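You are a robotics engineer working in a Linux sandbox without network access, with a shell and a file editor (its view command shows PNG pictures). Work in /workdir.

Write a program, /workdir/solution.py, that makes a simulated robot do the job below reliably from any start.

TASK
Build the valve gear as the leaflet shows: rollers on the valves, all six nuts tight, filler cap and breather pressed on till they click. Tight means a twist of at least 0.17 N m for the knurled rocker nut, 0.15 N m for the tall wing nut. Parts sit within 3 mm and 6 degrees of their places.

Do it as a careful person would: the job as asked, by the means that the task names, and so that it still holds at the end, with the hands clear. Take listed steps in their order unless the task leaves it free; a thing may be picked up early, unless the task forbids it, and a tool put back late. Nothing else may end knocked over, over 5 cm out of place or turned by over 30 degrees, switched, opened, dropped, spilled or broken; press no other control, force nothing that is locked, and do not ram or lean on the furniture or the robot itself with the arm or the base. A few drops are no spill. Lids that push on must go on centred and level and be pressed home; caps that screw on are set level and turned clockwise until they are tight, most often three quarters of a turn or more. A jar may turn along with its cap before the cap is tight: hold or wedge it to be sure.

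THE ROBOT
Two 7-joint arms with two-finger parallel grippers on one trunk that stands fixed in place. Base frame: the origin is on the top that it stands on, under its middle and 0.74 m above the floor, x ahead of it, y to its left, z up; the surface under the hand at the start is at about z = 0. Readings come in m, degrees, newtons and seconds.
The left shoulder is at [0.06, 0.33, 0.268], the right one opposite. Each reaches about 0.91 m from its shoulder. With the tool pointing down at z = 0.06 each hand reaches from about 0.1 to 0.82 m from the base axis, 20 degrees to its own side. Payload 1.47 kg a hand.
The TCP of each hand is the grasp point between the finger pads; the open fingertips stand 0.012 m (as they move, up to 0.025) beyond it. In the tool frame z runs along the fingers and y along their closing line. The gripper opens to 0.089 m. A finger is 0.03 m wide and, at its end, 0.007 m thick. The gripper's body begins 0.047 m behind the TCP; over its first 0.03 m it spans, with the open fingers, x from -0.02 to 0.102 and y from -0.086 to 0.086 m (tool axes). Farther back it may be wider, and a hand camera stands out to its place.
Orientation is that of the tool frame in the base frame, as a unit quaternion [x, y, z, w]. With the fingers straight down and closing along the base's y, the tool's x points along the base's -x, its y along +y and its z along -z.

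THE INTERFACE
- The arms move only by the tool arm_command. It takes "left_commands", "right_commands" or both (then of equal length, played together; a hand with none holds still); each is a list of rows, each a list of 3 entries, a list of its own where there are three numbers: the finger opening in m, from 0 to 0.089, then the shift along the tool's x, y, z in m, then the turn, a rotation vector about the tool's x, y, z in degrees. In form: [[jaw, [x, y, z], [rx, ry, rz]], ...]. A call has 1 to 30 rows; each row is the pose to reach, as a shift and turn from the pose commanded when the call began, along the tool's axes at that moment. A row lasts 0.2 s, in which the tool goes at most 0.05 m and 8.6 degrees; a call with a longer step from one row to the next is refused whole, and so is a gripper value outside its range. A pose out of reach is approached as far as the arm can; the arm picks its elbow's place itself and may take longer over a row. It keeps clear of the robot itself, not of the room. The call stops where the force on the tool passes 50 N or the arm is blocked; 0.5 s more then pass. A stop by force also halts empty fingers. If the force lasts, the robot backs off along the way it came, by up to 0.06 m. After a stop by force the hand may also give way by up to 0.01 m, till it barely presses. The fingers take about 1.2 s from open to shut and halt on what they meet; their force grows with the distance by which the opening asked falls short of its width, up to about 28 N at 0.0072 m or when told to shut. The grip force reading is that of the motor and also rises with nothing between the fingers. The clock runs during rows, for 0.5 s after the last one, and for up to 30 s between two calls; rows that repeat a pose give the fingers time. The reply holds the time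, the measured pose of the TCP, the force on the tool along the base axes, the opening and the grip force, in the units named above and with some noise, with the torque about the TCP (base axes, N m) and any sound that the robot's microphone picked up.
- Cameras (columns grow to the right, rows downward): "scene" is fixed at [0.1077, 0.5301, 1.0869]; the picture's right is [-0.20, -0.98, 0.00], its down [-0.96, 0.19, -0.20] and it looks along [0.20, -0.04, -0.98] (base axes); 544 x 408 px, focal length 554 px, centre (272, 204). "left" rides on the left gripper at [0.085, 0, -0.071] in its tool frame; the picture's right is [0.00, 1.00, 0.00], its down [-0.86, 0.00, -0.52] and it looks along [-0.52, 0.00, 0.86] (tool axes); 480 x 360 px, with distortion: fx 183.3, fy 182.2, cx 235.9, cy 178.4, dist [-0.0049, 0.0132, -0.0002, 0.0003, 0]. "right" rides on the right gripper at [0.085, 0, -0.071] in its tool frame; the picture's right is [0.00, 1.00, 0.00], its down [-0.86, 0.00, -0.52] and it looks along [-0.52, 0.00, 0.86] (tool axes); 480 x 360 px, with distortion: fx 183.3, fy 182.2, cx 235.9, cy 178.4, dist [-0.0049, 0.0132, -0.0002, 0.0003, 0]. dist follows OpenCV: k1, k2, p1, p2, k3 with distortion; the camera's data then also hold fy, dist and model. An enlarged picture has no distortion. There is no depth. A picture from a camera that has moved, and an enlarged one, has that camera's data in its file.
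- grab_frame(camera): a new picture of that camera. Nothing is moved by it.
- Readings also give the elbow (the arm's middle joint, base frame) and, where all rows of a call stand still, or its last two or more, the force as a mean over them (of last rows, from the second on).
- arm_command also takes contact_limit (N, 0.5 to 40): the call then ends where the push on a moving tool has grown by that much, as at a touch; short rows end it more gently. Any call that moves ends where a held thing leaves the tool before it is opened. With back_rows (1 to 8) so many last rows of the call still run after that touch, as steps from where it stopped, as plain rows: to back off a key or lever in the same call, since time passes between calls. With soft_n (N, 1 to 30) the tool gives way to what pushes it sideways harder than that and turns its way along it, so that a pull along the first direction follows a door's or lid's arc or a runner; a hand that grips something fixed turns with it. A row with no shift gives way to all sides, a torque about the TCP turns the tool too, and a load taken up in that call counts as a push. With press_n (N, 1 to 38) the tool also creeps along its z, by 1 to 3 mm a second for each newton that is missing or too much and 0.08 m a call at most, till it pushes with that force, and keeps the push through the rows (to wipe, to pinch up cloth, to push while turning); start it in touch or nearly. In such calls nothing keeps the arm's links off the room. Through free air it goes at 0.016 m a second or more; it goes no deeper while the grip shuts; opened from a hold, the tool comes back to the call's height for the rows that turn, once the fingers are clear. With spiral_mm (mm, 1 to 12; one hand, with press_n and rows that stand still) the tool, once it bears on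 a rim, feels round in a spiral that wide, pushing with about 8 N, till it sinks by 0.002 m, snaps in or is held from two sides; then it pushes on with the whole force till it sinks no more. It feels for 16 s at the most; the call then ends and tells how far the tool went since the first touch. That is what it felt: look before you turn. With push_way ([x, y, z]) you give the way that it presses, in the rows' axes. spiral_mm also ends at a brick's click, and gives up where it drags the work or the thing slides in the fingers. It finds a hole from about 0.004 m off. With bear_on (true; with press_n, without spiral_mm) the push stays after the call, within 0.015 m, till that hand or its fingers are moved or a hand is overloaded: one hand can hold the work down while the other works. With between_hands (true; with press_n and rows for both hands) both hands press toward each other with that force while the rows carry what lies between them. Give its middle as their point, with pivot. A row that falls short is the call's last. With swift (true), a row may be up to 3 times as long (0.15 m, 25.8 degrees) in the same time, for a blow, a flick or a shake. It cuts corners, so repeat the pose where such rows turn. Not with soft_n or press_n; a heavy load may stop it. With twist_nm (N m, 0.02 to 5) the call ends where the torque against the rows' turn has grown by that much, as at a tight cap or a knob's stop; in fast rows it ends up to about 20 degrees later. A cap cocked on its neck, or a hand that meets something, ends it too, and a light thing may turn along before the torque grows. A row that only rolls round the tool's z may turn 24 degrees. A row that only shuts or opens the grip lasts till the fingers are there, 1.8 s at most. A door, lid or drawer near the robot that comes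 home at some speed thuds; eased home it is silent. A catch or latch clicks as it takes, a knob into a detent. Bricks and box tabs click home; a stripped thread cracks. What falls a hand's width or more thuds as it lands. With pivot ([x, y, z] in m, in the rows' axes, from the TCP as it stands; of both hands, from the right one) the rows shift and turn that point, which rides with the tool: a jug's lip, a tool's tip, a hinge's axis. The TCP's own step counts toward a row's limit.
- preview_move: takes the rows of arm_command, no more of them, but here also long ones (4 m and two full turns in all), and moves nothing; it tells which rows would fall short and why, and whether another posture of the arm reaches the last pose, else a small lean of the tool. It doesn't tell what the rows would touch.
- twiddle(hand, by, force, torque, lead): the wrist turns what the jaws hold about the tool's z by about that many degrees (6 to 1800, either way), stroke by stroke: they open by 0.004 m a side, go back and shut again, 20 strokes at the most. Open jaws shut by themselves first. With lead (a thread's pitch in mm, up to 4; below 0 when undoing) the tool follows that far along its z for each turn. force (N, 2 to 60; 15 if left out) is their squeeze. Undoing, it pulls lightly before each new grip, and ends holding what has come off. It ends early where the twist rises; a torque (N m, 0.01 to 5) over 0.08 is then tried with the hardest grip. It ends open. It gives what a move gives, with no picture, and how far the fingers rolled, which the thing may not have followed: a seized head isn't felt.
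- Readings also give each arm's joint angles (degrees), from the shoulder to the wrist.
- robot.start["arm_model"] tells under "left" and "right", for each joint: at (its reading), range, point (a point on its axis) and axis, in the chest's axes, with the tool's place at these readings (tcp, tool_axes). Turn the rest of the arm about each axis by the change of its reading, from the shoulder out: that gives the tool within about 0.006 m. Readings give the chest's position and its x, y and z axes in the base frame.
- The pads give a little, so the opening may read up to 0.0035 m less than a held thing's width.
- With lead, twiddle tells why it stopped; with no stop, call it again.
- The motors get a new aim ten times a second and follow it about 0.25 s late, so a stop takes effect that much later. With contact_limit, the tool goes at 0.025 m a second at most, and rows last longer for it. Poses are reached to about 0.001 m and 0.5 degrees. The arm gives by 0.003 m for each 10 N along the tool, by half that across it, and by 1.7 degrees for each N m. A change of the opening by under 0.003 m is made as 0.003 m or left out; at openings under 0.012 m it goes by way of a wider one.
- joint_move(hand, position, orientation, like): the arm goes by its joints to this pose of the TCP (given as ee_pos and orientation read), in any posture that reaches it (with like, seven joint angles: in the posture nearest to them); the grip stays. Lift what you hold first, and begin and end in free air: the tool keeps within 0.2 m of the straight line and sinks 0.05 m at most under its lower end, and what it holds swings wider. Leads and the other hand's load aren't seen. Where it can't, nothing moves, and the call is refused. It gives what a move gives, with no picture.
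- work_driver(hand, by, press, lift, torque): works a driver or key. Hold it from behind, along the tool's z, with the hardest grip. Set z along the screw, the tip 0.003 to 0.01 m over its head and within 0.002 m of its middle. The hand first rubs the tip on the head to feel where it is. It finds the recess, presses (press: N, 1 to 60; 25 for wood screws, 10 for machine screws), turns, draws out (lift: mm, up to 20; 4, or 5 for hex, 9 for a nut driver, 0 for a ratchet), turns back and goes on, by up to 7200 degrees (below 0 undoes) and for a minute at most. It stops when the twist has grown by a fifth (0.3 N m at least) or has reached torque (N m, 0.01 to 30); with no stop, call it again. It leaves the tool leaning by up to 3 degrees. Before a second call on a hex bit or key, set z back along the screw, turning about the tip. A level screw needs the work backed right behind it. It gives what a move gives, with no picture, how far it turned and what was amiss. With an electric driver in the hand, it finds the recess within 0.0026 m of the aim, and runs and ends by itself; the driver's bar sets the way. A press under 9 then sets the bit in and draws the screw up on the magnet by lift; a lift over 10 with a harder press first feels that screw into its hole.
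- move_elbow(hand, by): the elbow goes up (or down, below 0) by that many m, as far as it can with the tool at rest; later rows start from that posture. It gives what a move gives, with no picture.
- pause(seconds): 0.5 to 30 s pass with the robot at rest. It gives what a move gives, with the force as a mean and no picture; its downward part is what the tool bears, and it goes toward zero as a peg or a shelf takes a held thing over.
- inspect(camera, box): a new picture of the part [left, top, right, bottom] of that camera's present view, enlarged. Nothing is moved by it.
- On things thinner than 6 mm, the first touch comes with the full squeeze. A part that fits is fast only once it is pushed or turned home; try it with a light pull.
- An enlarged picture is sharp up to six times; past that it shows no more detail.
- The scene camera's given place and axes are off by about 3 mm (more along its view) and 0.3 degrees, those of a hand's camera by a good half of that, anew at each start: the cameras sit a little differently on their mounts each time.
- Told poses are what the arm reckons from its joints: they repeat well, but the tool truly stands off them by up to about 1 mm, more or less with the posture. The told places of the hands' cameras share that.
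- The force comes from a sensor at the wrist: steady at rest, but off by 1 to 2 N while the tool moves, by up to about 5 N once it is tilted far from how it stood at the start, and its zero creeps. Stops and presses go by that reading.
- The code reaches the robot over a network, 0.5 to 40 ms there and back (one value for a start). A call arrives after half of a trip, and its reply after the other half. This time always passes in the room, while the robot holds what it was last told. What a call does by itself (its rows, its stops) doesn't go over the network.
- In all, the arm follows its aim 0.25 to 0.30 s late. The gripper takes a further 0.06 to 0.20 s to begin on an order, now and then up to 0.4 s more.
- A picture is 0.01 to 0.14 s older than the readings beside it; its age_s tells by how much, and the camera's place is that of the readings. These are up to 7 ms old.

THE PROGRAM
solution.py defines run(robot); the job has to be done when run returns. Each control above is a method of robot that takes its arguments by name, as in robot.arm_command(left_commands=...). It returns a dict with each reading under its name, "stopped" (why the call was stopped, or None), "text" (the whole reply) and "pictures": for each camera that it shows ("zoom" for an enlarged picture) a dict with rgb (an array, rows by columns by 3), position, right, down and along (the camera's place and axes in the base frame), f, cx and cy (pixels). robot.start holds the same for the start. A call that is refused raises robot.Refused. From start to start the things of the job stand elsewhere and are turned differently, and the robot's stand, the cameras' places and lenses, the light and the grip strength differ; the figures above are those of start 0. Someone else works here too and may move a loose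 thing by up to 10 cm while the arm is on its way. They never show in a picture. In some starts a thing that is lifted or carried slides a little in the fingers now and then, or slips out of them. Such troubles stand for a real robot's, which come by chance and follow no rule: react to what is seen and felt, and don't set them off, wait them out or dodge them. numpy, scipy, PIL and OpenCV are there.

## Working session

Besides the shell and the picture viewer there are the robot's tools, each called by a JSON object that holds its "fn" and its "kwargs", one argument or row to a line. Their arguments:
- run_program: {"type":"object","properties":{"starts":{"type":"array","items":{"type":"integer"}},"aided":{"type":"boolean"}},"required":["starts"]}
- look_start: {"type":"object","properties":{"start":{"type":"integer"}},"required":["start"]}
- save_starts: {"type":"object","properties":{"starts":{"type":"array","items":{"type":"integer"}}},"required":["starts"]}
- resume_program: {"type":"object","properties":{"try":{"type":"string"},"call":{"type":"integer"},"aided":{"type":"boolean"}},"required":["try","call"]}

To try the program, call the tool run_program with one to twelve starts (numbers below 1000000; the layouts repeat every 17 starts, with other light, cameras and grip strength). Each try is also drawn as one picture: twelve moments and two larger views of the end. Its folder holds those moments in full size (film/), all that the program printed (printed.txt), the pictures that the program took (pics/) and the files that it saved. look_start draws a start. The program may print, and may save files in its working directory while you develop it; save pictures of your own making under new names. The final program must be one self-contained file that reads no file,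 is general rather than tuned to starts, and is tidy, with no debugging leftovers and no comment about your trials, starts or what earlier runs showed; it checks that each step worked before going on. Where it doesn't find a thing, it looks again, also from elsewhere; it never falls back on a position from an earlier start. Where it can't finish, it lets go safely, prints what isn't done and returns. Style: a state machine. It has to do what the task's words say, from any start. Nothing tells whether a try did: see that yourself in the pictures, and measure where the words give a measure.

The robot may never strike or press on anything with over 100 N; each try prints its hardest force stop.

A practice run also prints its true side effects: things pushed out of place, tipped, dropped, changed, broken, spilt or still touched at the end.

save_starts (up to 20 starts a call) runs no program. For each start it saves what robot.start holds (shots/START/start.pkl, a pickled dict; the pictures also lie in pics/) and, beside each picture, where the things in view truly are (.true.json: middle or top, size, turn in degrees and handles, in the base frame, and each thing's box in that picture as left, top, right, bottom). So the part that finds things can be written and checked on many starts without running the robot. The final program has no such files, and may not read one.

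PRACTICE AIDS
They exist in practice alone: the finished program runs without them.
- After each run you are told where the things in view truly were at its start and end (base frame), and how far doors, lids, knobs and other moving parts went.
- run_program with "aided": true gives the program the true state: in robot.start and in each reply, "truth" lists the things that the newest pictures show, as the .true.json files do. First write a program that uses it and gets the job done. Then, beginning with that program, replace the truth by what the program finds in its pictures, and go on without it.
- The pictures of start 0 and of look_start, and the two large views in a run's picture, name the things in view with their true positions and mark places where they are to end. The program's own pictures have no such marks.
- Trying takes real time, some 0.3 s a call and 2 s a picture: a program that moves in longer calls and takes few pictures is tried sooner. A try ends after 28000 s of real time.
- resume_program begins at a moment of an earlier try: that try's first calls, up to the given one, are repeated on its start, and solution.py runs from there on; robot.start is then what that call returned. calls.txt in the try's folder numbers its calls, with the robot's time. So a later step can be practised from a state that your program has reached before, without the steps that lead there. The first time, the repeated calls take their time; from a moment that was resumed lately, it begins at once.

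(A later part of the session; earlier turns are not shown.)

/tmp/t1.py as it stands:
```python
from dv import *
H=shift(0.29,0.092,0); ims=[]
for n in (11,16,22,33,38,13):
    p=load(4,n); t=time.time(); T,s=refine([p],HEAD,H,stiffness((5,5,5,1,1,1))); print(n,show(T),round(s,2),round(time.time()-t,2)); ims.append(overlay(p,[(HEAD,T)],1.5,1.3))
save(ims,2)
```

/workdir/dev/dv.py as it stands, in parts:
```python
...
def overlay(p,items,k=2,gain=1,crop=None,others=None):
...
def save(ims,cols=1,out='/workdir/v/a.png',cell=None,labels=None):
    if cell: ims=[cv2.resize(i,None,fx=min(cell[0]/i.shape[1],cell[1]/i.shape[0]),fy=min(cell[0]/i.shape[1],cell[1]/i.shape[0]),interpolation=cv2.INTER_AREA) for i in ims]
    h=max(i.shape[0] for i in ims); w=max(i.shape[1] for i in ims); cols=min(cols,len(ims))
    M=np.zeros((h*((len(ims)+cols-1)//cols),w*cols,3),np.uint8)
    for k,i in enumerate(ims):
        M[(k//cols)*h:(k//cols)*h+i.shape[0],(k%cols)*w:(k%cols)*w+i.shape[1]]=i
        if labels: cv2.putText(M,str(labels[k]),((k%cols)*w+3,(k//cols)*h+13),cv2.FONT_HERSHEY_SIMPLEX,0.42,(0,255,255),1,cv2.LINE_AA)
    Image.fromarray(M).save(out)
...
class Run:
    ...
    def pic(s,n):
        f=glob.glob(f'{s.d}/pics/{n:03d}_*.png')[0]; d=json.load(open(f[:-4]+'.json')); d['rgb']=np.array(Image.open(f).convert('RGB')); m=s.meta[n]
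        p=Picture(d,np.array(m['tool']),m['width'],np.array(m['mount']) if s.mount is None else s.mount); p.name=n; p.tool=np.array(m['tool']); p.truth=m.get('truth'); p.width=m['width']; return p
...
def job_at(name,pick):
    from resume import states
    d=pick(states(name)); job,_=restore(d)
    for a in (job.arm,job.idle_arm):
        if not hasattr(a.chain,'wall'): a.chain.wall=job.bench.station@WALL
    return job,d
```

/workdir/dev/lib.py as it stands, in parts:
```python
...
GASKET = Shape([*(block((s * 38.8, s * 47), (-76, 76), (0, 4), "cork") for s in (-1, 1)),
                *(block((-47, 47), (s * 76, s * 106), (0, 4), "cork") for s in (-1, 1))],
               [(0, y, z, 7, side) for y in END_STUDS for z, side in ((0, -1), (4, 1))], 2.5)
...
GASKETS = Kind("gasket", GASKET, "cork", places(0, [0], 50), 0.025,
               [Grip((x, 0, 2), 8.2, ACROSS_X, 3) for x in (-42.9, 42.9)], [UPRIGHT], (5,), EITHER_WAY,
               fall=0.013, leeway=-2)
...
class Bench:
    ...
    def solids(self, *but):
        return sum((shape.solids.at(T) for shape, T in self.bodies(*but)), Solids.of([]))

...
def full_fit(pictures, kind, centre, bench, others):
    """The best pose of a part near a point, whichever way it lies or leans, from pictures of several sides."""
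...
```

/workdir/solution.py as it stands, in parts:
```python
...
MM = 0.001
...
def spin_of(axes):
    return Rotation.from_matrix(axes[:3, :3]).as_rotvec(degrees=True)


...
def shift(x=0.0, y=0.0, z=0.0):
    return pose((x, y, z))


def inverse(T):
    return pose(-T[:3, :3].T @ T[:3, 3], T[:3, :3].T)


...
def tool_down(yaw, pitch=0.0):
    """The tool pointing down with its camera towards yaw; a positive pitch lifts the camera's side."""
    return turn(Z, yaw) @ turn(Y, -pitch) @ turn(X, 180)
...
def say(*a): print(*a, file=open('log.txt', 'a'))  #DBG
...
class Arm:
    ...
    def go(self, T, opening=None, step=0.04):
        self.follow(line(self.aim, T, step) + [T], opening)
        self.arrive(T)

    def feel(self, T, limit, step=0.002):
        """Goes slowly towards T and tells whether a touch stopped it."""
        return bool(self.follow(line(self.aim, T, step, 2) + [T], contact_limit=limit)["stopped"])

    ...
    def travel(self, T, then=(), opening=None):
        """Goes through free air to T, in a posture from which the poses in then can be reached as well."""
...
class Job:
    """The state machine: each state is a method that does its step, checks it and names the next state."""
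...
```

```bash
cd /workdir; cat dev/src/15_dbg.py; grep -n "" runs/026_start86/trace.txt | awk -F'[: ]' '$2>=1420 && $2<=1440' | cut -c1-260
```

```text
import time as _time, os as _os, pickle as _pickle  #DBG
_T0 = _time.time()  #DBG
def say(*a): print(*a, file=open('log.txt', 'a'))  #DBG
def show(T): return f'({T[0,3]*1e3:.1f},{T[1,3]*1e3:.1f},{T[2,3]*1e3:.1f}) yaw {yaw_of(T):.1f} tilt {min(tilt_of(T), 180 - tilt_of(T)):.1f}{"v" if tilt_of(T) > 90 else ""}'  #DBG
def trace(arm, rows, options): open('trace.txt', 'a').write(f"{arm.reply['t']:.1f} {_time.time()-_T0:.0f} {arm.side[0]} n{len(rows)} {options or ''} {show(arm.T)} w{arm.width} F{arm.force.tolist()} T{arm.reply[arm.side+'_torque']} q{np.round(arm.q).astype(int).tolist()} " + ' | '.join(l[:300] for l in arm.reply['text'].split('\n') if not l.startswith(('left', 'right', 'chest', 't:'))) + '\n')  #DBG
def note_picture(arm, p, reply):  #DBG
    p.name = int(max((f.split('_')[0] for f in _os.listdir('pics')), key=int))  #DBG
    p.truth = reply.get('truth')  #DBG
    open('pictures.txt', 'a').write(repr(dict(n=p.name, t=arm.reply['t'], tool=arm.T.round(5).tolist(), width=arm.width, mount=arm.mount.round(5).tolist(), truth=p.truth)) + '\n')  #DBG
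class _Pack(_pickle.Pickler):  #DBG
    def persistent_id(s, o):  #DBG
        if isinstance(o, Kind): return ('kind', LEAFLET_ORDER.index(o))  #DBG
        if isinstance(o, State): return ('state', o.name)  #DBG
        if isinstance(o, Picture): return ('eye', o.T.tolist())  #DBG
        if o is s.robot: return ('robot', 0)  #DBG
        if o is s.shape: return ('shape', 0)  #DBG
    def reducer_override(s, o):  #DBG
        if isinstance(o, type) and o.__name__ in globals() and globals()[o.__name__] is o and o.__module__ == Kind.__module__: return eval, (o.__name__,)  #DBG
        return NotImplemented  #DBG
class _Unpack(_pickle.Unpickler):  #DBG
    def persistent_load(s, i):  #DBG
        if i[0] == 'eye': p = Picture.__new__(Picture); p.T = np.array(i[1]); return p  #DBG
        return LEAFLET_ORDER[i[1]] if i[0] == 'kind' else State[i[1]] if i[0] == 'state' else s.robot if i[0] == 'robot' else Bench(s.feet).robot  #DBG
    def find_class(s, m, n): return (lambda name: globals()[name]) if n == 'eval' else super().find_class(m, n)  #DBG
def checkpoint(job, state):  #DBG
    import io, zlib; f = io.BytesIO(); p = _Pack(f); p.robot, p.shape = job.arm.robot, job.bench.robot  #DBG
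    keep = [(a, a.reply, a.lens) for a in (job.arm, job.idle_arm)]  #DBG
    for a, r, l in keep: a.reply, a.lens = {k: v for k, v in r.items() if k not in ('pictures', 'arm_model', 'truth')}, dict(l, rgb=np.zeros((360, 480, 0), np.uint8))  #DBG
    p.dump((job, state))  #DBG
    for a, r, l in keep: a.reply, a.lens = r, l  #DBG
    _pickle.dump(dict(t=job.arm.reply['t'], state=state.name, steps=len(job.steps), feet=job.bench.feet, blob=zlib.compress(f.getvalue())), open('states.pkl', 'ab'))  #DBG
def restore(d, robot=None):  #DBG
    import io, zlib; u = _Unpack(io.BytesIO(zlib.decompress(d['blob']))); u.robot, u.feet = robot, d['feet']  #DBG
    return u.load()  #DBG
def true_of(picture, part):  #DBG
    c = [t for t in picture.truth or [] if part.kind.name.split()[-1] in t['name'].split() and ('guide' in t['name']) == ('guide' in part.kind.name) and ('nut' in t['name']) == ('nut' in part.kind.name)]  #DBG
    if not c: return ''  #DBG
    t = min(c, key=lambda t: span(t['centre'], part.centre))  #DBG
    return f"{((np.array(t['centre']) - part.centre) / MM).round(1)} yaw {wrap(t['yaw'] + 90 - yaw_of(part.T)):.0f} tilt {t.get('tilt')}/{tilt_of(part.T):.1f}"  #DBG
338:1421.1 1012 l n10 {'contact_limit': 12} (463.5,617.5,66.9) yaw 95.9 tilt 7.6v w0.008 F[-0.1, -0.3, -0.6] T[0.05, -0.04, 0.01] q[-47, 16, 10, 128, 3, 30, 56] stops so far: 1
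339:1422.0 1013 l n2  (463.3,617.5,91.6) yaw 95.9 tilt 7.6v w0.008 F[0.2, -0.4, -0.4] T[0.08, 0.01, 0.01] q[-47, 13, 10, 128, 4, 34, 56] stops so far: 1
340:1425.5 1016 l n13  (332.9,392.1,157.0) yaw 89.8 tilt 0.3v w0.008 F[0.0, 0.0, -0.3] T[0.0, 0.0, 0.0] q[-35, -36, 22, 159, 16, 56, 64] stops so far: 1
341:1426.4 1016 l n2  (333.0,392.2,157.0) yaw 89.8 tilt 0.3v w0.008 F[-0.1, -0.1, -0.1] T[0.02, -0.02, 0.0] q[-35, -36, 22, 159, 16, 56, 64] stops so far: 1
342:1430.2 1018 l n16 {'contact_limit': 4} (333.4,392.5,104.3) yaw 89.8 tilt 0.3v w0.008 F[-0.1, -0.3, -0.3] T[0.04, -0.03, 0.01] q[-35, -28, 24, 164, 17, 43, 65] stops so far: 1
343:1431.4 1020 l n2  (332.5,393.0,104.0) yaw 89.8 tilt 0.3v w0.008 F[0.1, -0.2, -0.2] T[0.04, 0.0, 0.01] q[-35, -29, 24, 164, 17, 43, 65] stops so far: 1
344:1434.2 1022 l n11 {'contact_limit': 6} (333.4,393.0,89.4) yaw 89.8 tilt 0.4v w0.008 F[-0.7, 2.9, 3.8] T[-0.05, 0.02, -0.02] q[-35, -25, 25, 165, 17, 39, 65] stops so far: 1
345:1435.7 1024 l n2  (334.4,392.9,89.3) yaw 89.8 tilt 0.3v w0.0116 F[2.7, 0.3, -0.7] T[0.01, -0.05, 0.0] q[-35, -25, 25, 165, 17, 39, 65] stops so far: 1
346:1437.5 1025 l n6  (332.1,391.9,137.3) yaw 89.8 tilt 0.3v w0.012 F[-0.2, -0.4, -0.2] T[0.07, -0.03, 0.01] q[-34, -34, 23, 161, 16, 52, 65] stops so far: 1
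347:1439.5 1027 l n7  (290.9,396.9,292.7) yaw 89.8 tilt 5.8v w0.04 F[0.1, -0.2, -0.3] T[0.02, 0.01, 0.0] q[-35, -47, 9, 144, 12, 86, 60] stops so far: 1
```

```bash
cd /workdir; cat dev/t1.py | head -40; cat dev/build.py; cat > dev/t5.py <<'EOF'


def run(robot):
    job = Job(robot)
    arm = job.arm
    job.idle_arm.travel(shift(0.25, -0.6, 0.36) @ tool_down(150))
    for x, y, yaw in ((0.333, 0.392, 90), (0.284, 0.04, 90), (0.333, 0.2, -90), (0.25, 0.5, 90)):
        top = shift(x, y, 0.30) @ tool_down(yaw)
        arm.travel(top)
        for mode in ('plain', 'settle', 'lead', 'plain', 'settle', 'lead'):
            def err(T): return ((arm.T - T)[:3, 3] / MM).round(1).tolist(), spin_of(arm.T @ inverse(T)).round(2).tolist()
            arm.go(top)
            mid = shift(z=-0.05) @ top
            arm.feel(mid, 4, 0.004)
            out = [err(mid)]
            mid = shift(*np.random.uniform(-1, 1, 2) * MM) @ mid
            low = shift(z=-0.017) @ mid
            arm.go(mid)
            out.append(err(mid))
            if mode == 'settle':
                for _ in range(3):
                    arm.aim = arm.T
                    arm.go(mid)
                    out.append(err(mid))
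                arm.aim = arm.T
            if mode == 'lead':
                m2 = shift(z=-0.004) @ mid
                arm.go(m2)
                out.append(err(m2))
                arm.aim = arm.T
            m3 = shift(z=-0.007) @ mid
            arm.feel(m3, 6)
            out.append(err(m3))
            arm.feel(low, 6)
            out.append(err(low))
            say(mode, *(o[0] for o in out), out[-1][1])
EOF
python3 dev/build.py dev/t5.py; tail -5 solution.py
```

```text
def run(robot):
    job = Job(robot)
    job.steps = [s for s in job.steps if s[0] in (COVERS, BREATHERS, CAPS)]
    COVERS.seats[0][2, 3] -= 0.004; BREATHERS.seats[0][2, 3] -= 0.004; CAPS.seats[0][2, 3] -= 0.004
    state = State.GET_READY
    while state is not State.CHOOSE:
        say(f"{job.arm.reply['t']:.0f} cpu{_time.process_time():.0f} {state.name}")
        state = getattr(job, state.name.lower())()
    checkpoint(job, state)
    for part in job.bench.loose(BREATHERS) + job.bench.loose(CAPS):
        pics = []
        for _ in range(4):
            try: pics.append(job.arm.look(corners(part.shape, part.T), 0.17, 0.012, pics, at=part, opening=0.04))
            except Trouble as t: say('no view', t)
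        say('views', part.kind.name, part.centre.round(4).tolist(), [p.name for p in pics])
    job.run(State.CHOOSE)
import glob,sys,re
def source(debug=True,upto='99'):
    out=''
    for f in sorted(glob.glob('/workdir/dev/src/[0-9]*.py')):
        if f.split('/')[-1][:2]<=upto: out+=open(f).read()
    if not debug: out=''.join(l for l in out.splitlines(True) if '#DBG' not in l)
    return out
if __name__=='__main__':
    a=sys.argv[1:]
    if a and a[0]=='final': open('/workdir/solution.py','w').write(source(False))
    elif a and a[0]=='lib': open('/workdir/dev/lib.py','w').write(source())
    elif a: open('/workdir/solution.py','w').write(source()+'\n\n'+open(a[0]).read())
    else: open('/workdir/solution.py','w').write(source())
            arm.feel(m3, 6)
            out.append(err(m3))
            arm.feel(low, 6)
            out.append(err(low))
            say(mode, *(o[0] for o in out), out[-1][1])
```

{"fn": "run_program", "kwargs": {
  "starts": [86],
  "aided": true
}}

```text
start 86: the program ran to its end; ended at 281 s after 163 calls; force stops 0; side effects: none; picture: runs/027_start86/film.png
truly, at the start (base frame, m): pushrod middle [0.326, 0.23, 0.039], turned -90.0 degrees; rocker arm middle [0.296, 0.718, 0.01], turned -92.0 degrees; pushrod middle [0.326, 0.19, 0.039], turned -90.0 degrees; rocker arm middle [0.117, 0.477, 0.01], turned -42.0 degrees; pushrod middle [0.326, 0.15, 0.039], turned -90.0 degrees; rocker arm middle [0.273, 0.642, 0.014], turned -26.0 degrees; pushrod middle [0.326, 0.11, 0.039], turned -90.0 degrees; rocker arm middle [0.145, 0.717, 0.01], turned -107.0 degrees; pushrod guide middle [0.135, 0.243, 0.005], turned -96.0 degrees; pushrod guide middle [0.386, 0.439, 0.005], turned 122.0 degrees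; cork gasket middle [0.424, 0.613, 0.01], turned -84.0 degrees; clear rocker cover middle [0.448, 0.2, 0.043], turned -87.0 degrees; knurled rocker nut middle [0.054, 0.604, 0.008], turned -79.0 degrees; knurled rocker nut middle [0.42, 0.356, 0.008], turned -93.0 degrees; knurled rocker nut middle [0.164, 0.309, 0.008], turned 62.0 degrees; knurled rocker nut middle [0.183, 0.398, 0.008], turned -103.0 degrees
truly, at the end (base frame, m): pushrod middle [0.326, 0.23, 0.039], turned -90.0 degrees; rocker arm middle [0.296, 0.718, 0.01], turned -92.0 degrees; pushrod middle [0.326, 0.19, 0.039], turned -90.0 degrees; rocker arm middle [0.117, 0.477, 0.01], turned -42.0 degrees; pushrod middle [0.326, 0.15, 0.039], turned -90.0 degrees; rocker arm middle [0.273, 0.642, 0.014], turned -26.0 degrees; pushrod middle [0.326, 0.11, 0.039], turned -90.0 degrees; rocker arm middle [0.145, 0.717, 0.01], turned -107.0 degrees; pushrod guide middle [0.135, 0.243, 0.005], turned -96.0 degrees; pushrod guide middle [0.386, 0.439, 0.005], turned 122.0 degrees; cork gasket middle [0.424, 0.613, 0.01], turned -84.0 degrees; clear rocker cover middle [0.448, 0.2, 0.043], turned -87.0 degrees; knurled rocker nut middle [0.054, 0.604, 0.008], turned -79.0 degrees; knurled rocker nut middle [0.42, 0.356, 0.008], turned -93.0 degrees; knurled rocker nut middle [0.164, 0.309, 0.008], turned 62.0 degrees; knurled rocker nut middle [0.183, 0.398, 0.008], turned -103.0 degrees
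```

```bash
cd /workdir; cat runs/027_start86/log.txt | cut -c1-250
```

```text
  swing (385.2,70.4,313.8) yaw 180.0 tilt 0.1v [  46.    7.    6.   94.   -1.   79. -129.] -> (250.0,-600.0,360.0) yaw 150.0 tilt 0.0v [-55. -28.   0. 122.   0.  86. 155.] 1
plain [0.2, 0.3, -0.1] [0.4, -0.1, 0.0] [-0.2, 0.2, 0.0] [0.1, -0.2, 0.1] [-0.32, 0.16, -0.32]
settle [-0.1, 0.1, 0.3] [0.8, 0.1, 0.4] [-0.8, -0.6, -0.9] [-0.5, 0.4, 0.2] [0.6, 0.1, 0.2] [0.3, -0.6, 0.3] [-0.4, -0.2, 0.3] [-0.08, -0.08, -0.08]
lead [-0.4, -0.3, 0.4] [-0.4, 0.2, 0.5] [0.1, 0.2, 0.0] [0.1, 0.1, -0.3] [0.3, 0.2, -0.3] [0.08, 0.24, 0.4]
plain [0.0, 0.2, 0.2] [-0.2, -0.4, 0.2] [-0.4, -0.4, -0.5] [-0.3, -0.3, -0.1] [-0.08, -0.24, -0.16]
settle [0.2, 0.4, 0.0] [-0.1, -0.2, 0.2] [-0.0, -0.2, 0.2] [0.4, 0.9, -0.9] [0.2, -0.0, 0.2] [-0.4, -0.7, 0.1] [-0.2, -0.8, 0.6] [-0.08, -0.08, 0.4]
lead [-0.1, 0.5, -0.1] [-0.3, -0.4, 0.0] [-0.3, -0.4, -0.2] [1.0, 0.2, 0.2] [0.3, 0.6, 0.0] [0.08, 0.41, 0.0]
plain [0.4, 0.3, -0.8] [-0.4, 0.0, -0.9] [-0.2, 0.0, 0.3] [0.2, -0.3, -0.5] [0.08, 0.24, 0.0]
settle [0.5, 0.5, 0.1] [-0.1, -0.2, 0.0] [0.1, 0.4, -0.1] [0.1, -0.5, 0.0] [0.3, 0.5, 0.1] [-0.2, 0.0, -0.3] [0.3, -0.3, 0.1] [-0.08, -0.08, 0.0]
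lead [0.0, -0.1, -0.3] [-0.5, -0.4, -0.2] [-0.5, -0.5, -0.5] [0.0, 0.4, 0.6] [0.1, 0.2, 0.2] [0.16, 0.32, 0.0]
plain [0.7, 0.1, 0.1] [0.9, 0.5, 0.2] [0.0, 0.0, 0.1] [0.1, 0.1, 0.4] [0.41, -0.08, 0.0]
settle [0.4, -0.2, 0.0] [-0.4, 0.2, 0.2] [0.5, 0.0, -0.1] [-0.6, 0.2, 0.2] [0.5, -0.2, -0.2] [-0.0, 0.1, 0.0] [0.3, -0.3, 0.1] [-0.08, 0.08, 0.0]
lead [-0.2, -0.3, 0.0] [-0.5, 0.0, 0.0] [0.4, -0.1, -0.1] [-0.5, 0.2, 0.2] [-0.1, 0.1, 0.3] [0.32, -0.16, 0.0]
  swing (284.2,39.8,233.3) yaw 90.0 tilt 0.4v [-31. -59.  61. 132.  48.  88. 100.] -> (333.0,200.0,300.0) yaw -90.0 tilt 0.0v [ 25. -35.   0. 136.   0.  79. -65.] 1
plain [-0.6, 0.1, 0.3] [-0.3, 0.9, 0.4] [-0.2, 0.3, -0.1] [0.0, 0.1, -0.1] [-0.0, 0.16, -0.16]
settle [-0.1, -0.4, -0.2] [-0.6, -0.0, -0.2] [1.1, 0.5, -0.4] [-0.4, -0.1, 0.9] [-0.4, -0.2, -0.5] [-0.0, -0.2, 0.3] [0.2, -0.4, -0.1] [-0.0, 0.16, -0.08]
lead [0.1, -0.2, 0.0] [-0.0, 0.1, -0.1] [0.3, 0.1, -0.6] [0.2, 0.2, 0.2] [-0.2, 0.2, 0.5] [-0.0, -0.0, -0.08]
plain [0.0, -0.2, 0.4] [-0.3, 0.3, 0.5] [0.5, 0.2, -0.1] [0.3, 0.0, -0.1] [-0.0, -0.0, -0.08]
settle [-0.1, -0.4, -0.2] [-0.7, -0.3, -0.2] [0.9, 0.2, -0.3] [-0.5, -0.4, 0.7] [0.0, 0.6, -0.3] [0.1, -0.8, 0.0] [0.3, 0.1, 0.3] [-0.0, -0.0, -0.16]
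lead [-0.2, 0.1, 0.1] [-0.2, -0.4, 0.4] [-0.0, -0.4, -0.3] [0.2, 0.8, 0.4] [0.9, 0.5, -0.3] [0.0, -0.0, 0.4]
  swing (332.9,201.2,232.7) yaw -89.6 tilt 0.0v [ 25. -34.  -0. 147.  -0.  67. -64.] -> (250.0,500.0,300.0) yaw 90.0 tilt 0.0v [-42. -45.  -0. 142.  -0.  83.  48.] 1
plain [0.3, 0.3, -1.1] [0.3, -0.0, 0.1] [0.3, 0.4, -0.4] [0.1, 0.1, 0.0] [0.41, 0.08, -0.16]
settle [0.1, 0.0, -0.5] [-0.6, -0.1, -0.3] [0.6, 0.6, 0.9] [0.1, -0.4, -0.4] [-0.6, -0.1, -0.4] [0.3, 0.5, 0.9] [-0.0, 0.5, -0.5] [0.08, -0.08, 0.08]
lead [0.2, 0.1, 0.0] [-0.3, 0.4, -0.1] [-0.0, 0.3, 0.1] [-0.1, -0.3, -0.1] [-0.0, -0.4, -0.2] [0.08, -0.08, 0.08]
plain [-0.1, -0.3, -0.6] [0.2, 0.2, -0.4] [0.0, -0.1, -0.3] [0.3, -0.1, 0.2] [0.08, -0.08, 0.08]
settle [0.0, 0.1, 0.0] [0.6, -0.3, 0.2] [-0.8, 0.0, 0.0] [-0.7, 0.0, 0.1] [0.9, 0.6, 0.1] [0.3, -0.7, 0.0] [0.0, -0.6, -0.6] [-0.16, 0.49, 0.0]
lead [0.1, 0.1, -0.4] [0.3, 0.0, -0.2] [0.1, -0.1, -0.1] [-0.5, 0.7, 0.6] [-0.4, -0.1, 0.4] [0.0, 0.0, 0.0]
```

```bash
cd /workdir; cat > /tmp/hs.py <<'EOF'
import glob,re,numpy as np,collections
D=collections.defaultdict(list)
for f in sorted(glob.glob('/workdir/runs/02[2-6]_*/log.txt')):
    kind=None
    for l in open(f):
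        m=re.match(r'\d+ cpu\d+ FIT \d+ (.*)',l)
        if m: kind=m.group(1).strip()
        m=re.match(r'\s+head <.*e([\d.]+) t.*> \[\s*(\S+)\s+(\S+)\s+([^\s\]]+)\s*\]',l)
        if m: D[kind].append([float(v) for v in m.groups()])
for k,v in D.items():
    v=np.array(v); print(k,len(v),v.mean(0).round(2),v.std(0).round(2))
EOF
python3 /tmp/hs.py; ls runs | tail -50
```

```text
pushrod 174 [ 0.59 -0.11  0.08 -0.25] [0.05 0.34 0.37 0.28]
pushrod guide 70 [ 0.6  -0.01  0.07 -0.23] [0.04 0.32 0.36 0.32]
rocker 132 [ 0.59 -0.09 -0.03 -0.09] [0.05 0.35 0.35 0.26]
knurled nut 102 [ 0.59  0.05  0.06 -0.02] [0.05 0.33 0.35 0.34]
gasket 37 [ 0.46 -0.29 -0.04 -0.18] [0.06 0.51 0.38 0.41]
cover 47 [ 0.41 -0.26  0.01  0.02] [0.06 0.52 0.35 0.16]
wing nut 39 [ 0.46 -0.33  0.18  0.03] [0.07 0.46 0.43 0.27]
breather 17 [0.41 0.34 0.08 0.08] [0.09 0.36 0.44 0.34]
filler cap 19 [ 0.37 -0.11 -0.11 -0.03] [0.09 0.38 0.37 0.16]
021_start34
022_start34
022_start35
022_start36
022_start37
022_start38
022_start39
022_start40
022_start41
022_start42
022_start43
022_start44
022_start45
023_start34
023_start36
023_start38
023_start40
024_start52
024_start53
024_start55
024_start56
024_start57
024_start59
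024_start62
024_start63
024_start64
024_start65
024_start66
024_start67
025_start68
025_start69
025_start70
025_start71
025_start72
025_start73
025_start75
025_start76
025_start77
025_start78
025_start81
025_start84
026_start85
026_start86
026_start87
026_start88
026_start89
026_start90
026_start91
026_start92
027_start86
```

```bash
cd /workdir; cat dev/src/47_search.py; cat dev/dv.py
```

```text
# ---------------------------------------------------------------- finding things in pictures

def sweep(picture, patches, places):
    """The likeliest poses, over some places and all headings, of patches: points that should be bright in an image."""
    guesses = []
    for yaw in range(-180, 180, 10):
        scores = 0
        for points, image in patches:
            pixels = picture.project(places[:, None] + carry(turn(Z, yaw), points))
            scores = scores + (sample(image, pixels) * picture.inside(pixels)).mean(1) / len(patches)
        guesses.append((scores.max(), pose(places[scores.argmax()]) @ turn(Z, yaw)))
    return sorted(guesses, key=lambda guess: -guess[0])


def find_station(picture):
    """The station's pose in a wide picture, or None: first by its light and dark plates, then by their edges."""
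    pattern = np.array([(x, y, 1) for x in (-0.8, 0, 0.8) for y in (-0.8, -0.3, 0.3, 0.8)])
    patches = [(carry(plate.T, pattern * plate.half), picture.tints[plate.colour])
               for plate in (HEAD.list[2], HOLDER.list[0], TRAY.list[0])]
    beside = [(x, y, 0) for x in (-0.09, 0.09) for y in np.arange(-0.3, 0.31, 0.1)]
    guesses = sweep(picture, patches + [(beside, picture.tints["green"])], box_of_shifts((240, 560, 0), 10) + (0.36, 0.2, 0))
    shifts, found = box_of_shifts((24, 24, 0), 3), []
    for _, guess in guesses[:3]:
        for T in (guess @ turn(Z, d) for d in (-4, -2, 0, 2, 4)):
            scores = merits([picture], STATION, T, shifts, 3, None)
            found.append((scores.max(), pose(shifts[scores.argmax()]) @ T))
    fit = Fit.of([picture], STATION, max(found, key=lambda f: f[0])[1], stiffness((5, 5, 1, 0.2, 0.2, 2)), None,
                 tolerances=(3, 2, 1.5, 1.5))
    say('station', fit)  #DBG
    return fit.T if fit.edges > 0.3 and fit.tint > 0.6 else None


def find_leaflet(picture, station):
    """The pose, in the station's frame, of the middle of the leaflet's foot: where the bench's green ends."""
    def greens(T, x, ys):
        points = carry(station @ T, np.outer(ys, Y) + x * X)
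        pixels = picture.project(points)
        is_seen = picture.inside(pixels) & ~picture.hand.hide(points, picture.eye)
        return (sample(picture.tints["green"], pixels[None])[0] - 0.5) * is_seen

    ys = np.arange(-0.17, 0.17, 0.005)
    T = max((shift(x * MM) @ turn(Z, yaw) for x in range(224, 260) for yaw in np.arange(-5, 5, 0.5)),
            key=lambda T: (greens(T, -0.004, ys) - greens(T, 0.004, ys)).sum())
    ys = np.arange(-0.28, 0.28, 0.002)
    green = greens(T, 0.012, ys)
    return T @ shift(y=max(ys[110:171], key=lambda y: green @ np.sign(np.abs(ys - y) - 0.218) - abs(y)))


def centred(shape, turned, centre):
    return pose(centre - turned[:3, :3] @ shape.centre, turned[:3, :3])


def headings(kind, rest):
    """A way of lying, in steps round the vertical."""
    if kind.is_round and abs(rest[2, 2]) > 0.5:
        return [rest]
    step = min(15.0, np.degrees(5 * MM / kind.shape.reach))
    return [turn(Z, yaw) @ rest for yaw in np.arange(0, 180 if len(kind.twins) > 1 else 360, step)]


def about_centre(shape, T, vector):
    return nudge(T, np.append(np.zeros(3), np.radians(vector)), carry(T, shape.centre))


def best_shifts(pictures, shape, poses, shifts, blur, others, count):
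    """The best few of the poses, each moved by the shift that suits it."""
    found = []
    for T in poses:
        scores = merits(pictures, shape, T, shifts, blur, others)
        found.append((scores.max(), pose(shifts[scores.argmax()]) @ T))
    return [T for _, T in sorted(found, key=lambda f: -f[0])[:count]]


@dataclass
class Fit:
    """A pose of a shape, with how much it explains and the shares of its edges and colour that are there."""
    T: np.ndarray
    merit: float
    edges: float
    tint: float

    @staticmethod
    def at(pictures, shape, T, others):
        edges, length, tint, area = np.sum([(*edges_found(p, shape, T, others), scores[0], area) for p in pictures
                                            for scores, area in [tint_scores(p, shape, T, STAY, others)]], 0)
        return Fit(T, merit(edges, length, tint, area), edges / max(length, 0.04), tint / max(area, 5e-5))

    @staticmethod
    def of(pictures, shape, T, belief, others, **options):
        return Fit.at(pictures, shape, refine(pictures, shape, T, belief, others, **options), others)

    def clarity(self, kind):
        """How plainly a part of this kind shows: above 1 it is there."""
        return min(self.edges / (kind.plain_fallen if 45 < tilt_of(self.T) < 135 else kind.plain), self.tint / 0.45)

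    def __repr__(self): return f'<{show(self.T)} m{self.merit:.0f} e{self.edges:.2f} t{self.tint:.2f}>'  #DBG


def best_of(fits):
    return max(fits, key=lambda fit: fit.merit)


def rough_fit(picture, kind, pixel, reach, bench, others):
    """The best pose of a part that lies flat about where a pixel of one picture points."""
    step, shape, poses = max(2.0, reach / 7), kind.shape, []
    for rest in kind.rests:
        lying = [bench.resting(shape, turned, picture, pixel) for turned in headings(kind, rest)]
        poses += best_shifts([picture], shape, lying, box_of_shifts((reach, reach, 0), step), 0.7 * step, others, 2)
    belief = stiffness((4, 4, 1 + 0.05 * shape.reach / MM, 3, 3, 8))
    return best_of(Fit.of([picture], shape, T, belief, others, tolerances=(2, 1.5, 1, 0.8)) for T in poses)


def full_fit(pictures, kind, centre, bench, others):
    """The best pose of a part near a point, whichever way it lies or leans, from pictures of several sides."""
    shape, fits = kind.shape, []
    for rest in kind.rests:
        poses = [centred(shape, turned, centre) for turned in headings(kind, rest)]
        poses = best_shifts(pictures, shape, poses, box_of_shifts((7.5, 7.5, 7.5), 2.5), 1.7, others, 3)
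        if kind is ROCKERS:
            poses = [poses[0], about_centre(shape, poses[0], 180 * Z)]
        for T in poses:
            leaning = [about_centre(shape, T, spin(Z * way) @ X * lean) for lean in kind.leans for way in range(0, 360, 45)]
            fits += [Fit.of(pictures, shape, start, stiffness((5, 5, 5, 12, 12, 12)), others, tolerances=(2, 1.4, 1, 0.7))
                     for start in [T] + best_shifts(pictures, shape, leaning, box_of_shifts((3, 3, 3), 1.5), 1, others, 2)]
    return polished(pictures, shape, [fit.T for fit in sorted(fits, key=lambda fit: -fit.merit)[:3]], bench, others)


def standing_fit(pictures, part, others):
    """The best pose of a part that stands on end; where it does not show plainly, it may be turned or higher."""
    kind, belief = part.kind, stiffness((1, 1, 0.7, 0.2, 0.2, 10))
    T = pose(part.T[:3, 3]) @ turn(Z, yaw_of(part.T))
    fits = [Fit.of(pictures, kind.shape, T, belief, others)]
    if fits[0].clarity(kind) < 1.4:
        poses = [T @ turned for turned in ALL_ROUND[:1 if kind.is_round else 12]]
        poses = best_shifts(pictures, kind.shape, poses, box_of_shifts((4.5, 4.5, 12), 1.5), 1.2, others, 2)
        fits += [Fit.of(pictures, kind.shape, T, belief, others) for T in poses]
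    return best_of(fits)


def polished(pictures, shape, poses, bench, others):
    """The best close fit from some poses; lying squarely on the floor is preferred where it explains as much."""
    free = best_of(Fit.of(pictures, shape, T, stiffness((5, 5, 5, 12, 12, 12)), others,
                          tolerances=(1, 0.7, 0.5, 0.5, 0.4)) for T in poses)
    flat = Fit.of(pictures, shape, bench.levelled(shape, free.T), stiffness((2, 2, 0.5, 0.3, 0.3, 3)), others,
                  tolerances=(1, 0.6, 0.4, 0.4))
    return flat if flat.merit > 0.94 * free.merit else free


def silhouette(picture, solids, grown=0.0):
    """The polygons that some solids cover in a picture."""
    for points in solids.hulls(grown):
        points = points[(points - picture.eye) @ picture.T[:3, 2] > 0.01]
        yield cv2.convexHull(np.clip(picture.project(points), -9000, 9000).astype(np.int32)) if len(points) else None


def unexplained(picture, bench):
    """The pixels that show neither the bench top nor anything known on it."""
    odd = 1 - picture.tints["green"]
    for shape in (RACK, TRAY, HOLDER):
        for solid, polygon in zip(shape.list, silhouette(picture, shape.solids.at(bench.station))):
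            if polygon is not None:
                inside = cv2.fillConvexPoly(np.zeros(odd.shape, np.uint8), polygon, 1) > 0
                own = picture.tints["steel" if solid.colour == "cream" else solid.colour]
                odd[inside] = np.minimum(1 - picture.tints["green"], 1 - own)[inside]
    known = sum((part.shape.solids.at(part.T) for part in bench.parts if part.is_sure),
                bench.robot.solids + (LEAFLET.solids.at(bench.leaflet) + HEAD.solids).at(bench.station) + picture.hand)
    odd = (odd > 0.5).astype(np.uint8)
    for polygon in silhouette(picture, known, 2.5 * MM):
        if polygon is not None:
            cv2.fillConvexPoly(odd, polygon, 0)
    return odd


def blobs(picture, mask, thinnest):
    """The middle pixel and the diagonal (mm) of each blob in a mask that is no thinner than so many millimetres."""
    size = 2 * int(thinnest * MM * picture.f[0] / picture.eye[2] / 2) + 1
    mask = cv2.morphologyEx(mask, cv2.MORPH_OPEN, cv2.getStructuringElement(cv2.MORPH_ELLIPSE, (size, size)))
    for contour in cv2.findContours(mask, cv2.RETR_EXTERNAL, cv2.CHAIN_APPROX_SIMPLE)[0]:
        middle, sides, _ = cv2.minAreaRect(contour)
        if picture.inside(contour[:, 0], 1).all():
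            yield np.array(middle), span(sides) / picture.scale(picture.on_level(middle, 0.01)) / MM


def rings_on_plates(picture, bench):
    """Pixels at which a nut's outline shows on or beside the dark plates, where its colour does not stand out."""
    shifts, others = box_of_shifts((24, 24, 0), 1.5), bench.solids(*bench.unsure())
    for x, y in itertools.product(np.arange(-0.06, 0.22, 0.045), np.arange(-0.3, 0.32, 0.045)):
        centre = carry(bench.station, (x, y, 0))
        T = pose(centre + min(bench.floor(centre), 0.022) * Z)
        if picture.inside(picture.project(T[:3, 3]), -20):
            scores, length = edge_scores(picture, NUT, T, shifts, 1.0 * MM, None)
            top = carry(T, (0, 0, 0.015)) + shifts[scores.argmax()]
            if length > 0.04 and scores.max() > 0.4 * length and not others.hide(top[None], picture.eye)[0]:
                yield picture.project(top - 0.0075 * Z)


def sightings(picture, bench, kinds):
    """Yields what a picture shows besides known things: a pixel, a length (mm) and the kinds that it may be."""
    odd, small = unexplained(picture, bench), [kind for kind in kinds if kind.is_small]
    places = carry(bench.station, box_of_shifts((360, 360, 0), 10))
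    places = places[bench.covers(places) & picture.inside(picture.project(places))]
    for kind in (kind for kind in kinds if not kind.is_small):
        points, normals, colours, _ = kind.shape.skin
        points = points[(normals[:, 2] > 0.9) & (colours == kind.tint)]
        image = cv2.blur(odd * picture.tints[kind.tint], (5, 5))
        if len(places) and image.sum() > 100:
            score, T = sweep(picture, [(points[::len(points) // 50] + 0.005 * Z, image)], places)[0]
            if score > 0.4:
                yield picture.project(carry(T, kind.shape.centre)), 2 * kind.shape.reach / MM + 16, [kind]
    for pixel, length in blobs(picture, odd * bench.within(picture.on_level(picture.pixels, 0.0)), 5):
        if 16 < length < 140:
            yield pixel, length, [kind for kind in small if length > kind.shape.reach / MM]
    if NUTS in kinds:
        for pixel in rings_on_plates(picture, bench):
            yield pixel, 2 * NUT.reach / MM, [NUTS]


def guesses_on_head(picture, kind, bench):
    """The likeliest few poses of a part that may have dropped on the head, or on what is fitted there."""
    shape, relief, shifts, fits = kind.shape, Relief(bench.solids()), box_of_shifts((18, 18, 0), 3), []
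    for place in carry(bench.station, box_of_shifts((36, 108, 0), 36)):
        poses, level = [], relief.usual_height(place + shifts / 2)
        for rest in kind.rests:
            lying = [centred(shape, turned, (*place[:2], level + shape.height(rest))) for turned in headings(kind, rest)]
            poses += best_shifts([picture], shape, lying, shifts, 2, None, 1)
        belief = stiffness((4, 4, 6, 8, 8, 8))
        fits.append(best_of(Fit.of([picture], shape, T, belief, None, tolerances=(2, 1.4, 1, 0.7)) for T in poses))
    fits = [fit for fit in fits if fit.clarity(kind) > 0.8 and not bench.is_known(Part(kind, fit.T))]
    fits.sort(key=lambda fit: -fit.merit)
    say('  on head', picture.name, kind.name, *fits[:5])  #DBG
    return [Part(kind, tidied(kind, fit.T), clarity) for fit, clarity in zip(fits, (0.9, 0.85, 0.8))]


def grounded(picture, shape, fit, bench, others):
    """The fit moved along the line of sight till the shape rests on the floor: one picture tells little of distance."""
    T = bench.resting(shape, fit.T, picture, picture.project(carry(fit.T, shape.centre)))
    if -2 * MM < fit.T[2, 3] - T[2, 3] < 6 * MM:
        return fit
    return Fit.of([picture], shape, T, stiffness((4, 4, 1.5, 5, 5, 8)), others, tolerances=(1.2, 0.8, 0.6))


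def recognised(pictures, kinds, point, length, bench, others):
    """The part, of one of these kinds, that explains best a thing of some length (mm) at a point."""
    pixel, fits = pictures[0].project(point), {}
    for kind in kinds:
        reach = 6 + min(20.0, abs(length / 2 - kind.shape.reach / MM))
        fits[kind] = rough_fit(pictures[0], kind, pixel, reach, bench, others)
    ranked = sorted(kinds, key=lambda kind: -fits[kind].merit)
    if len(pictures) > 1 or ranked[0].is_small and fits[ranked[0]].clarity(ranked[0]) < 1.3:
        fits = {kind: full_fit(pictures, kind, carry(fits[kind].T, kind.shape.centre), bench, others)
                for kind in ranked[:1 + 2 * len(pictures)] if fits[kind].tint > 0.25 or kind is ranked[0]}
    if len(pictures) == 1:
        fits = {kind: grounded(pictures[0], kind.shape, fit, bench, others) for kind, fit in fits.items()}
    kind = max(fits, key=lambda kind: fits[kind].merit)
    say('   recognised', [p.name for p in pictures], round(length), kind.name, fits[kind], *(f'{k.name[-5:]}:{f.merit:.0f}' for k, f in fits.items()))  #DBG
    return Part(kind, tidied(kind, fits[kind].T), fits[kind].clarity(kind))
import sys,json,glob,pickle,time
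sys.path.insert(0,'/workdir/dev')
import build
exec(compile(build.source(),'/workdir/dev/lib.py','exec'))
open('/workdir/dev/lib.py','w').write(build.source())
from PIL import Image
np.set_printoptions(precision=4,suppress=True,linewidth=170)
def rundir(run): return glob.glob(f'/workdir/runs/{run:03d}_*')[0]
def raw(run,n):
    f=glob.glob(f'{rundir(run)}/pics/{n:03d}_*.png')[0]
    d=json.load(open(f[:-4]+'.json')); d['rgb']=np.array(Image.open(f).convert('RGB')); return d
def load(run,n,mount=None): return Picture(raw(run,n),mount)
def overlay(p,items,k=2,gain=1,crop=None,others=None):
    im=p.rgb if gain==1 else (255*(p.rgb/255.)**(1/gain)).astype(np.uint8)
    im=cv2.resize(im,None,fx=k,fy=k,interpolation=cv2.INTER_CUBIC); allp=[]
    for j,(s,T) in enumerate(items):
        _,px,n=p.outline(s,T,others); allp.append(px)
        for u in (px+0.5)*k-0.5: cv2.circle(im,tuple(np.round(u*16).astype(int).tolist()),14,[(0,255,255),(255,0,255),(0,255,0)][j%3],-1,cv2.LINE_AA,4)
    if crop is not None and len(np.vstack(allp)):
        a=np.vstack(allp); lo=np.maximum(0,(a.min(0)-crop)*k).astype(int); hi=((a.max(0)+crop)*k).astype(int); im=im[lo[1]:hi[1],lo[0]:hi[0]]
    return im
def save(ims,cols=1,out='/workdir/v/a.png',cell=None,labels=None):
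    if cell: ims=[cv2.resize(i,None,fx=min(cell[0]/i.shape[1],cell[1]/i.shape[0]),fy=min(cell[0]/i.shape[1],cell[1]/i.shape[0]),interpolation=cv2.INTER_AREA) for i in ims]
    h=max(i.shape[0] for i in ims); w=max(i.shape[1] for i in ims); cols=min(cols,len(ims))
    M=np.zeros((h*((len(ims)+cols-1)//cols),w*cols,3),np.uint8)
    for k,i in enumerate(ims):
        M[(k//cols)*h:(k//cols)*h+i.shape[0],(k%cols)*w:(k%cols)*w+i.shape[1]]=i
        if labels: cv2.putText(M,str(labels[k]),((k%cols)*w+3,(k//cols)*h+13),cv2.FONT_HERSHEY_SIMPLEX,0.42,(0,255,255),1,cv2.LINE_AA)
    Image.fromarray(M).save(out)
def say(*a): print(*a)
TR=pickle.load(open('/workdir/dev/truth.pkl','rb'))
class Run:
    def __init__(s,name):
        s.d=f'/workdir/runs/{name}'; s.start=int(name.split('start')[-1]); s.meta={}
        for l in open(s.d+'/pictures.txt'): m=eval(l); s.meta[m['n']]=m
        s.log=open(s.d+'/log.txt').read().split('\n'); s.mount=None; s.H=shift(*TR[s.start%17]['H'],0)
        if os.path.exists(s.d+'/cal.pkl'): s.H,s.mount=pickle.load(open(s.d+'/cal.pkl','rb'))
    def pic(s,n):
        f=glob.glob(f'{s.d}/pics/{n:03d}_*.png')[0]; d=json.load(open(f[:-4]+'.json')); d['rgb']=np.array(Image.open(f).convert('RGB')); m=s.meta[n]
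        p=Picture(d,np.array(m['tool']),m['width'],np.array(m['mount']) if s.mount is None else s.mount); p.name=n; p.tool=np.array(m['tool']); p.truth=m.get('truth'); p.width=m['width']; return p
    def heads(s): return [s.pic(int(l.split()[1])) for l in s.log if l.startswith('head ')]
    def survey(s): return [s.pic(int(l.split()[1])) for l in s.log if l[:1].isdigit()]
    def closes(s,name=''):
        for l in s.log:
            if l.startswith('close') and name in l:
                c=np.array(eval('['+l.split('[')[1])); ns=eval('['+l.split('[')[2]); nm=l[6:l.index('[')-1]
                th=[x for x in s.things() if x['name']==nm and span(x['centre'],c)<0.003]
                yield nm,c,(th[0] if th else None),[s.pic(n) for n in ns]
    def things(s): return pickle.load(open(s.d+'/things.pkl','rb'))
    def bench(s):
        b=Bench([np.array([0.06,0.33,0]),np.array([0.06,-0.33,0])]); b.station=s.H; b.leaflet=shift(0.24); return b
import os
D13=[f'013_start{s}' for s in (18,19,20,21,22,23,24,25,26,28,30,33)]
DropJob=Job
def job_at(name,pick):
    from resume import states
    d=pick(states(name)); job,_=restore(d)
    for a in (job.arm,job.idle_arm):
        if not hasattr(a.chain,'wall'): a.chain.wall=job.bench.station@WALL
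    return job,d
```

```bash
cd /workdir; cat > /tmp/g1.py <<'EOF'
from dv import *
r=Run('026_start86')
job,d=job_at('026_start86',lambda S:[s for s in S if s['state']=='MEASURE' and s['steps']==6][1])
part,bench=job.part,job.bench
others=bench.solids(part)
ims=[]
for ns in ((569,571),(652,654),(722,724)):
    pics=[r.pic(n) for n in ns]
    for leans in ((5,),(5,12),(7,13)):
        GASKETS.leans=leans; t=time.time()
        f=full_fit(pics,GASKETS,part.centre,bench,others); print(ns,leans,f,round(time.time()-t,1))
    ims+=[overlay(p,[(GASKET,f.T)],1,others=others) for p in pics]
save(ims,2,cell=(700,525))
EOF
./py /tmp/g1.py
```

```text
(569, 571) (5,) <(291.2,391.7,51.2) yaw 177.8 tilt 0.6 m1500 e0.41 t0.88> 2.1
(569, 571) (5, 12) <(292.5,392.1,62.3) yaw -0.0 tilt 10.7 m1580 e0.41 t0.87> 2.1
(569, 571) (7, 13) <(290.8,391.9,59.9) yaw 178.0 tilt 5.8 m1674 e0.43 t0.88> 2.0
(652, 654) (5,) <(291.3,391.9,50.0) yaw 177.9 tilt 0.4 m1714 e0.49 t0.90> 2.0
(652, 654) (5, 12) <(293.4,392.3,69.8) yaw 178.2 tilt 21.5 m2487 e0.64 t0.95> 2.1
(652, 654) (7, 13) <(293.3,392.4,69.2) yaw 178.0 tilt 21.1 m2413 e0.62 t0.95> 2.0
(722, 724) (5,) <(292.4,391.8,54.7) yaw 178.1 tilt 7.9 m1558 e0.44 t0.89> 1.7
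(722, 724) (5, 12) <(293.5,392.5,71.1) yaw 178.3 tilt 22.6 m2494 e0.64 t0.96> 2.0
(722, 724) (7, 13) <(292.7,392.5,67.8) yaw 177.7 tilt 19.4 m2053 e0.47 t0.95> 2.2
```

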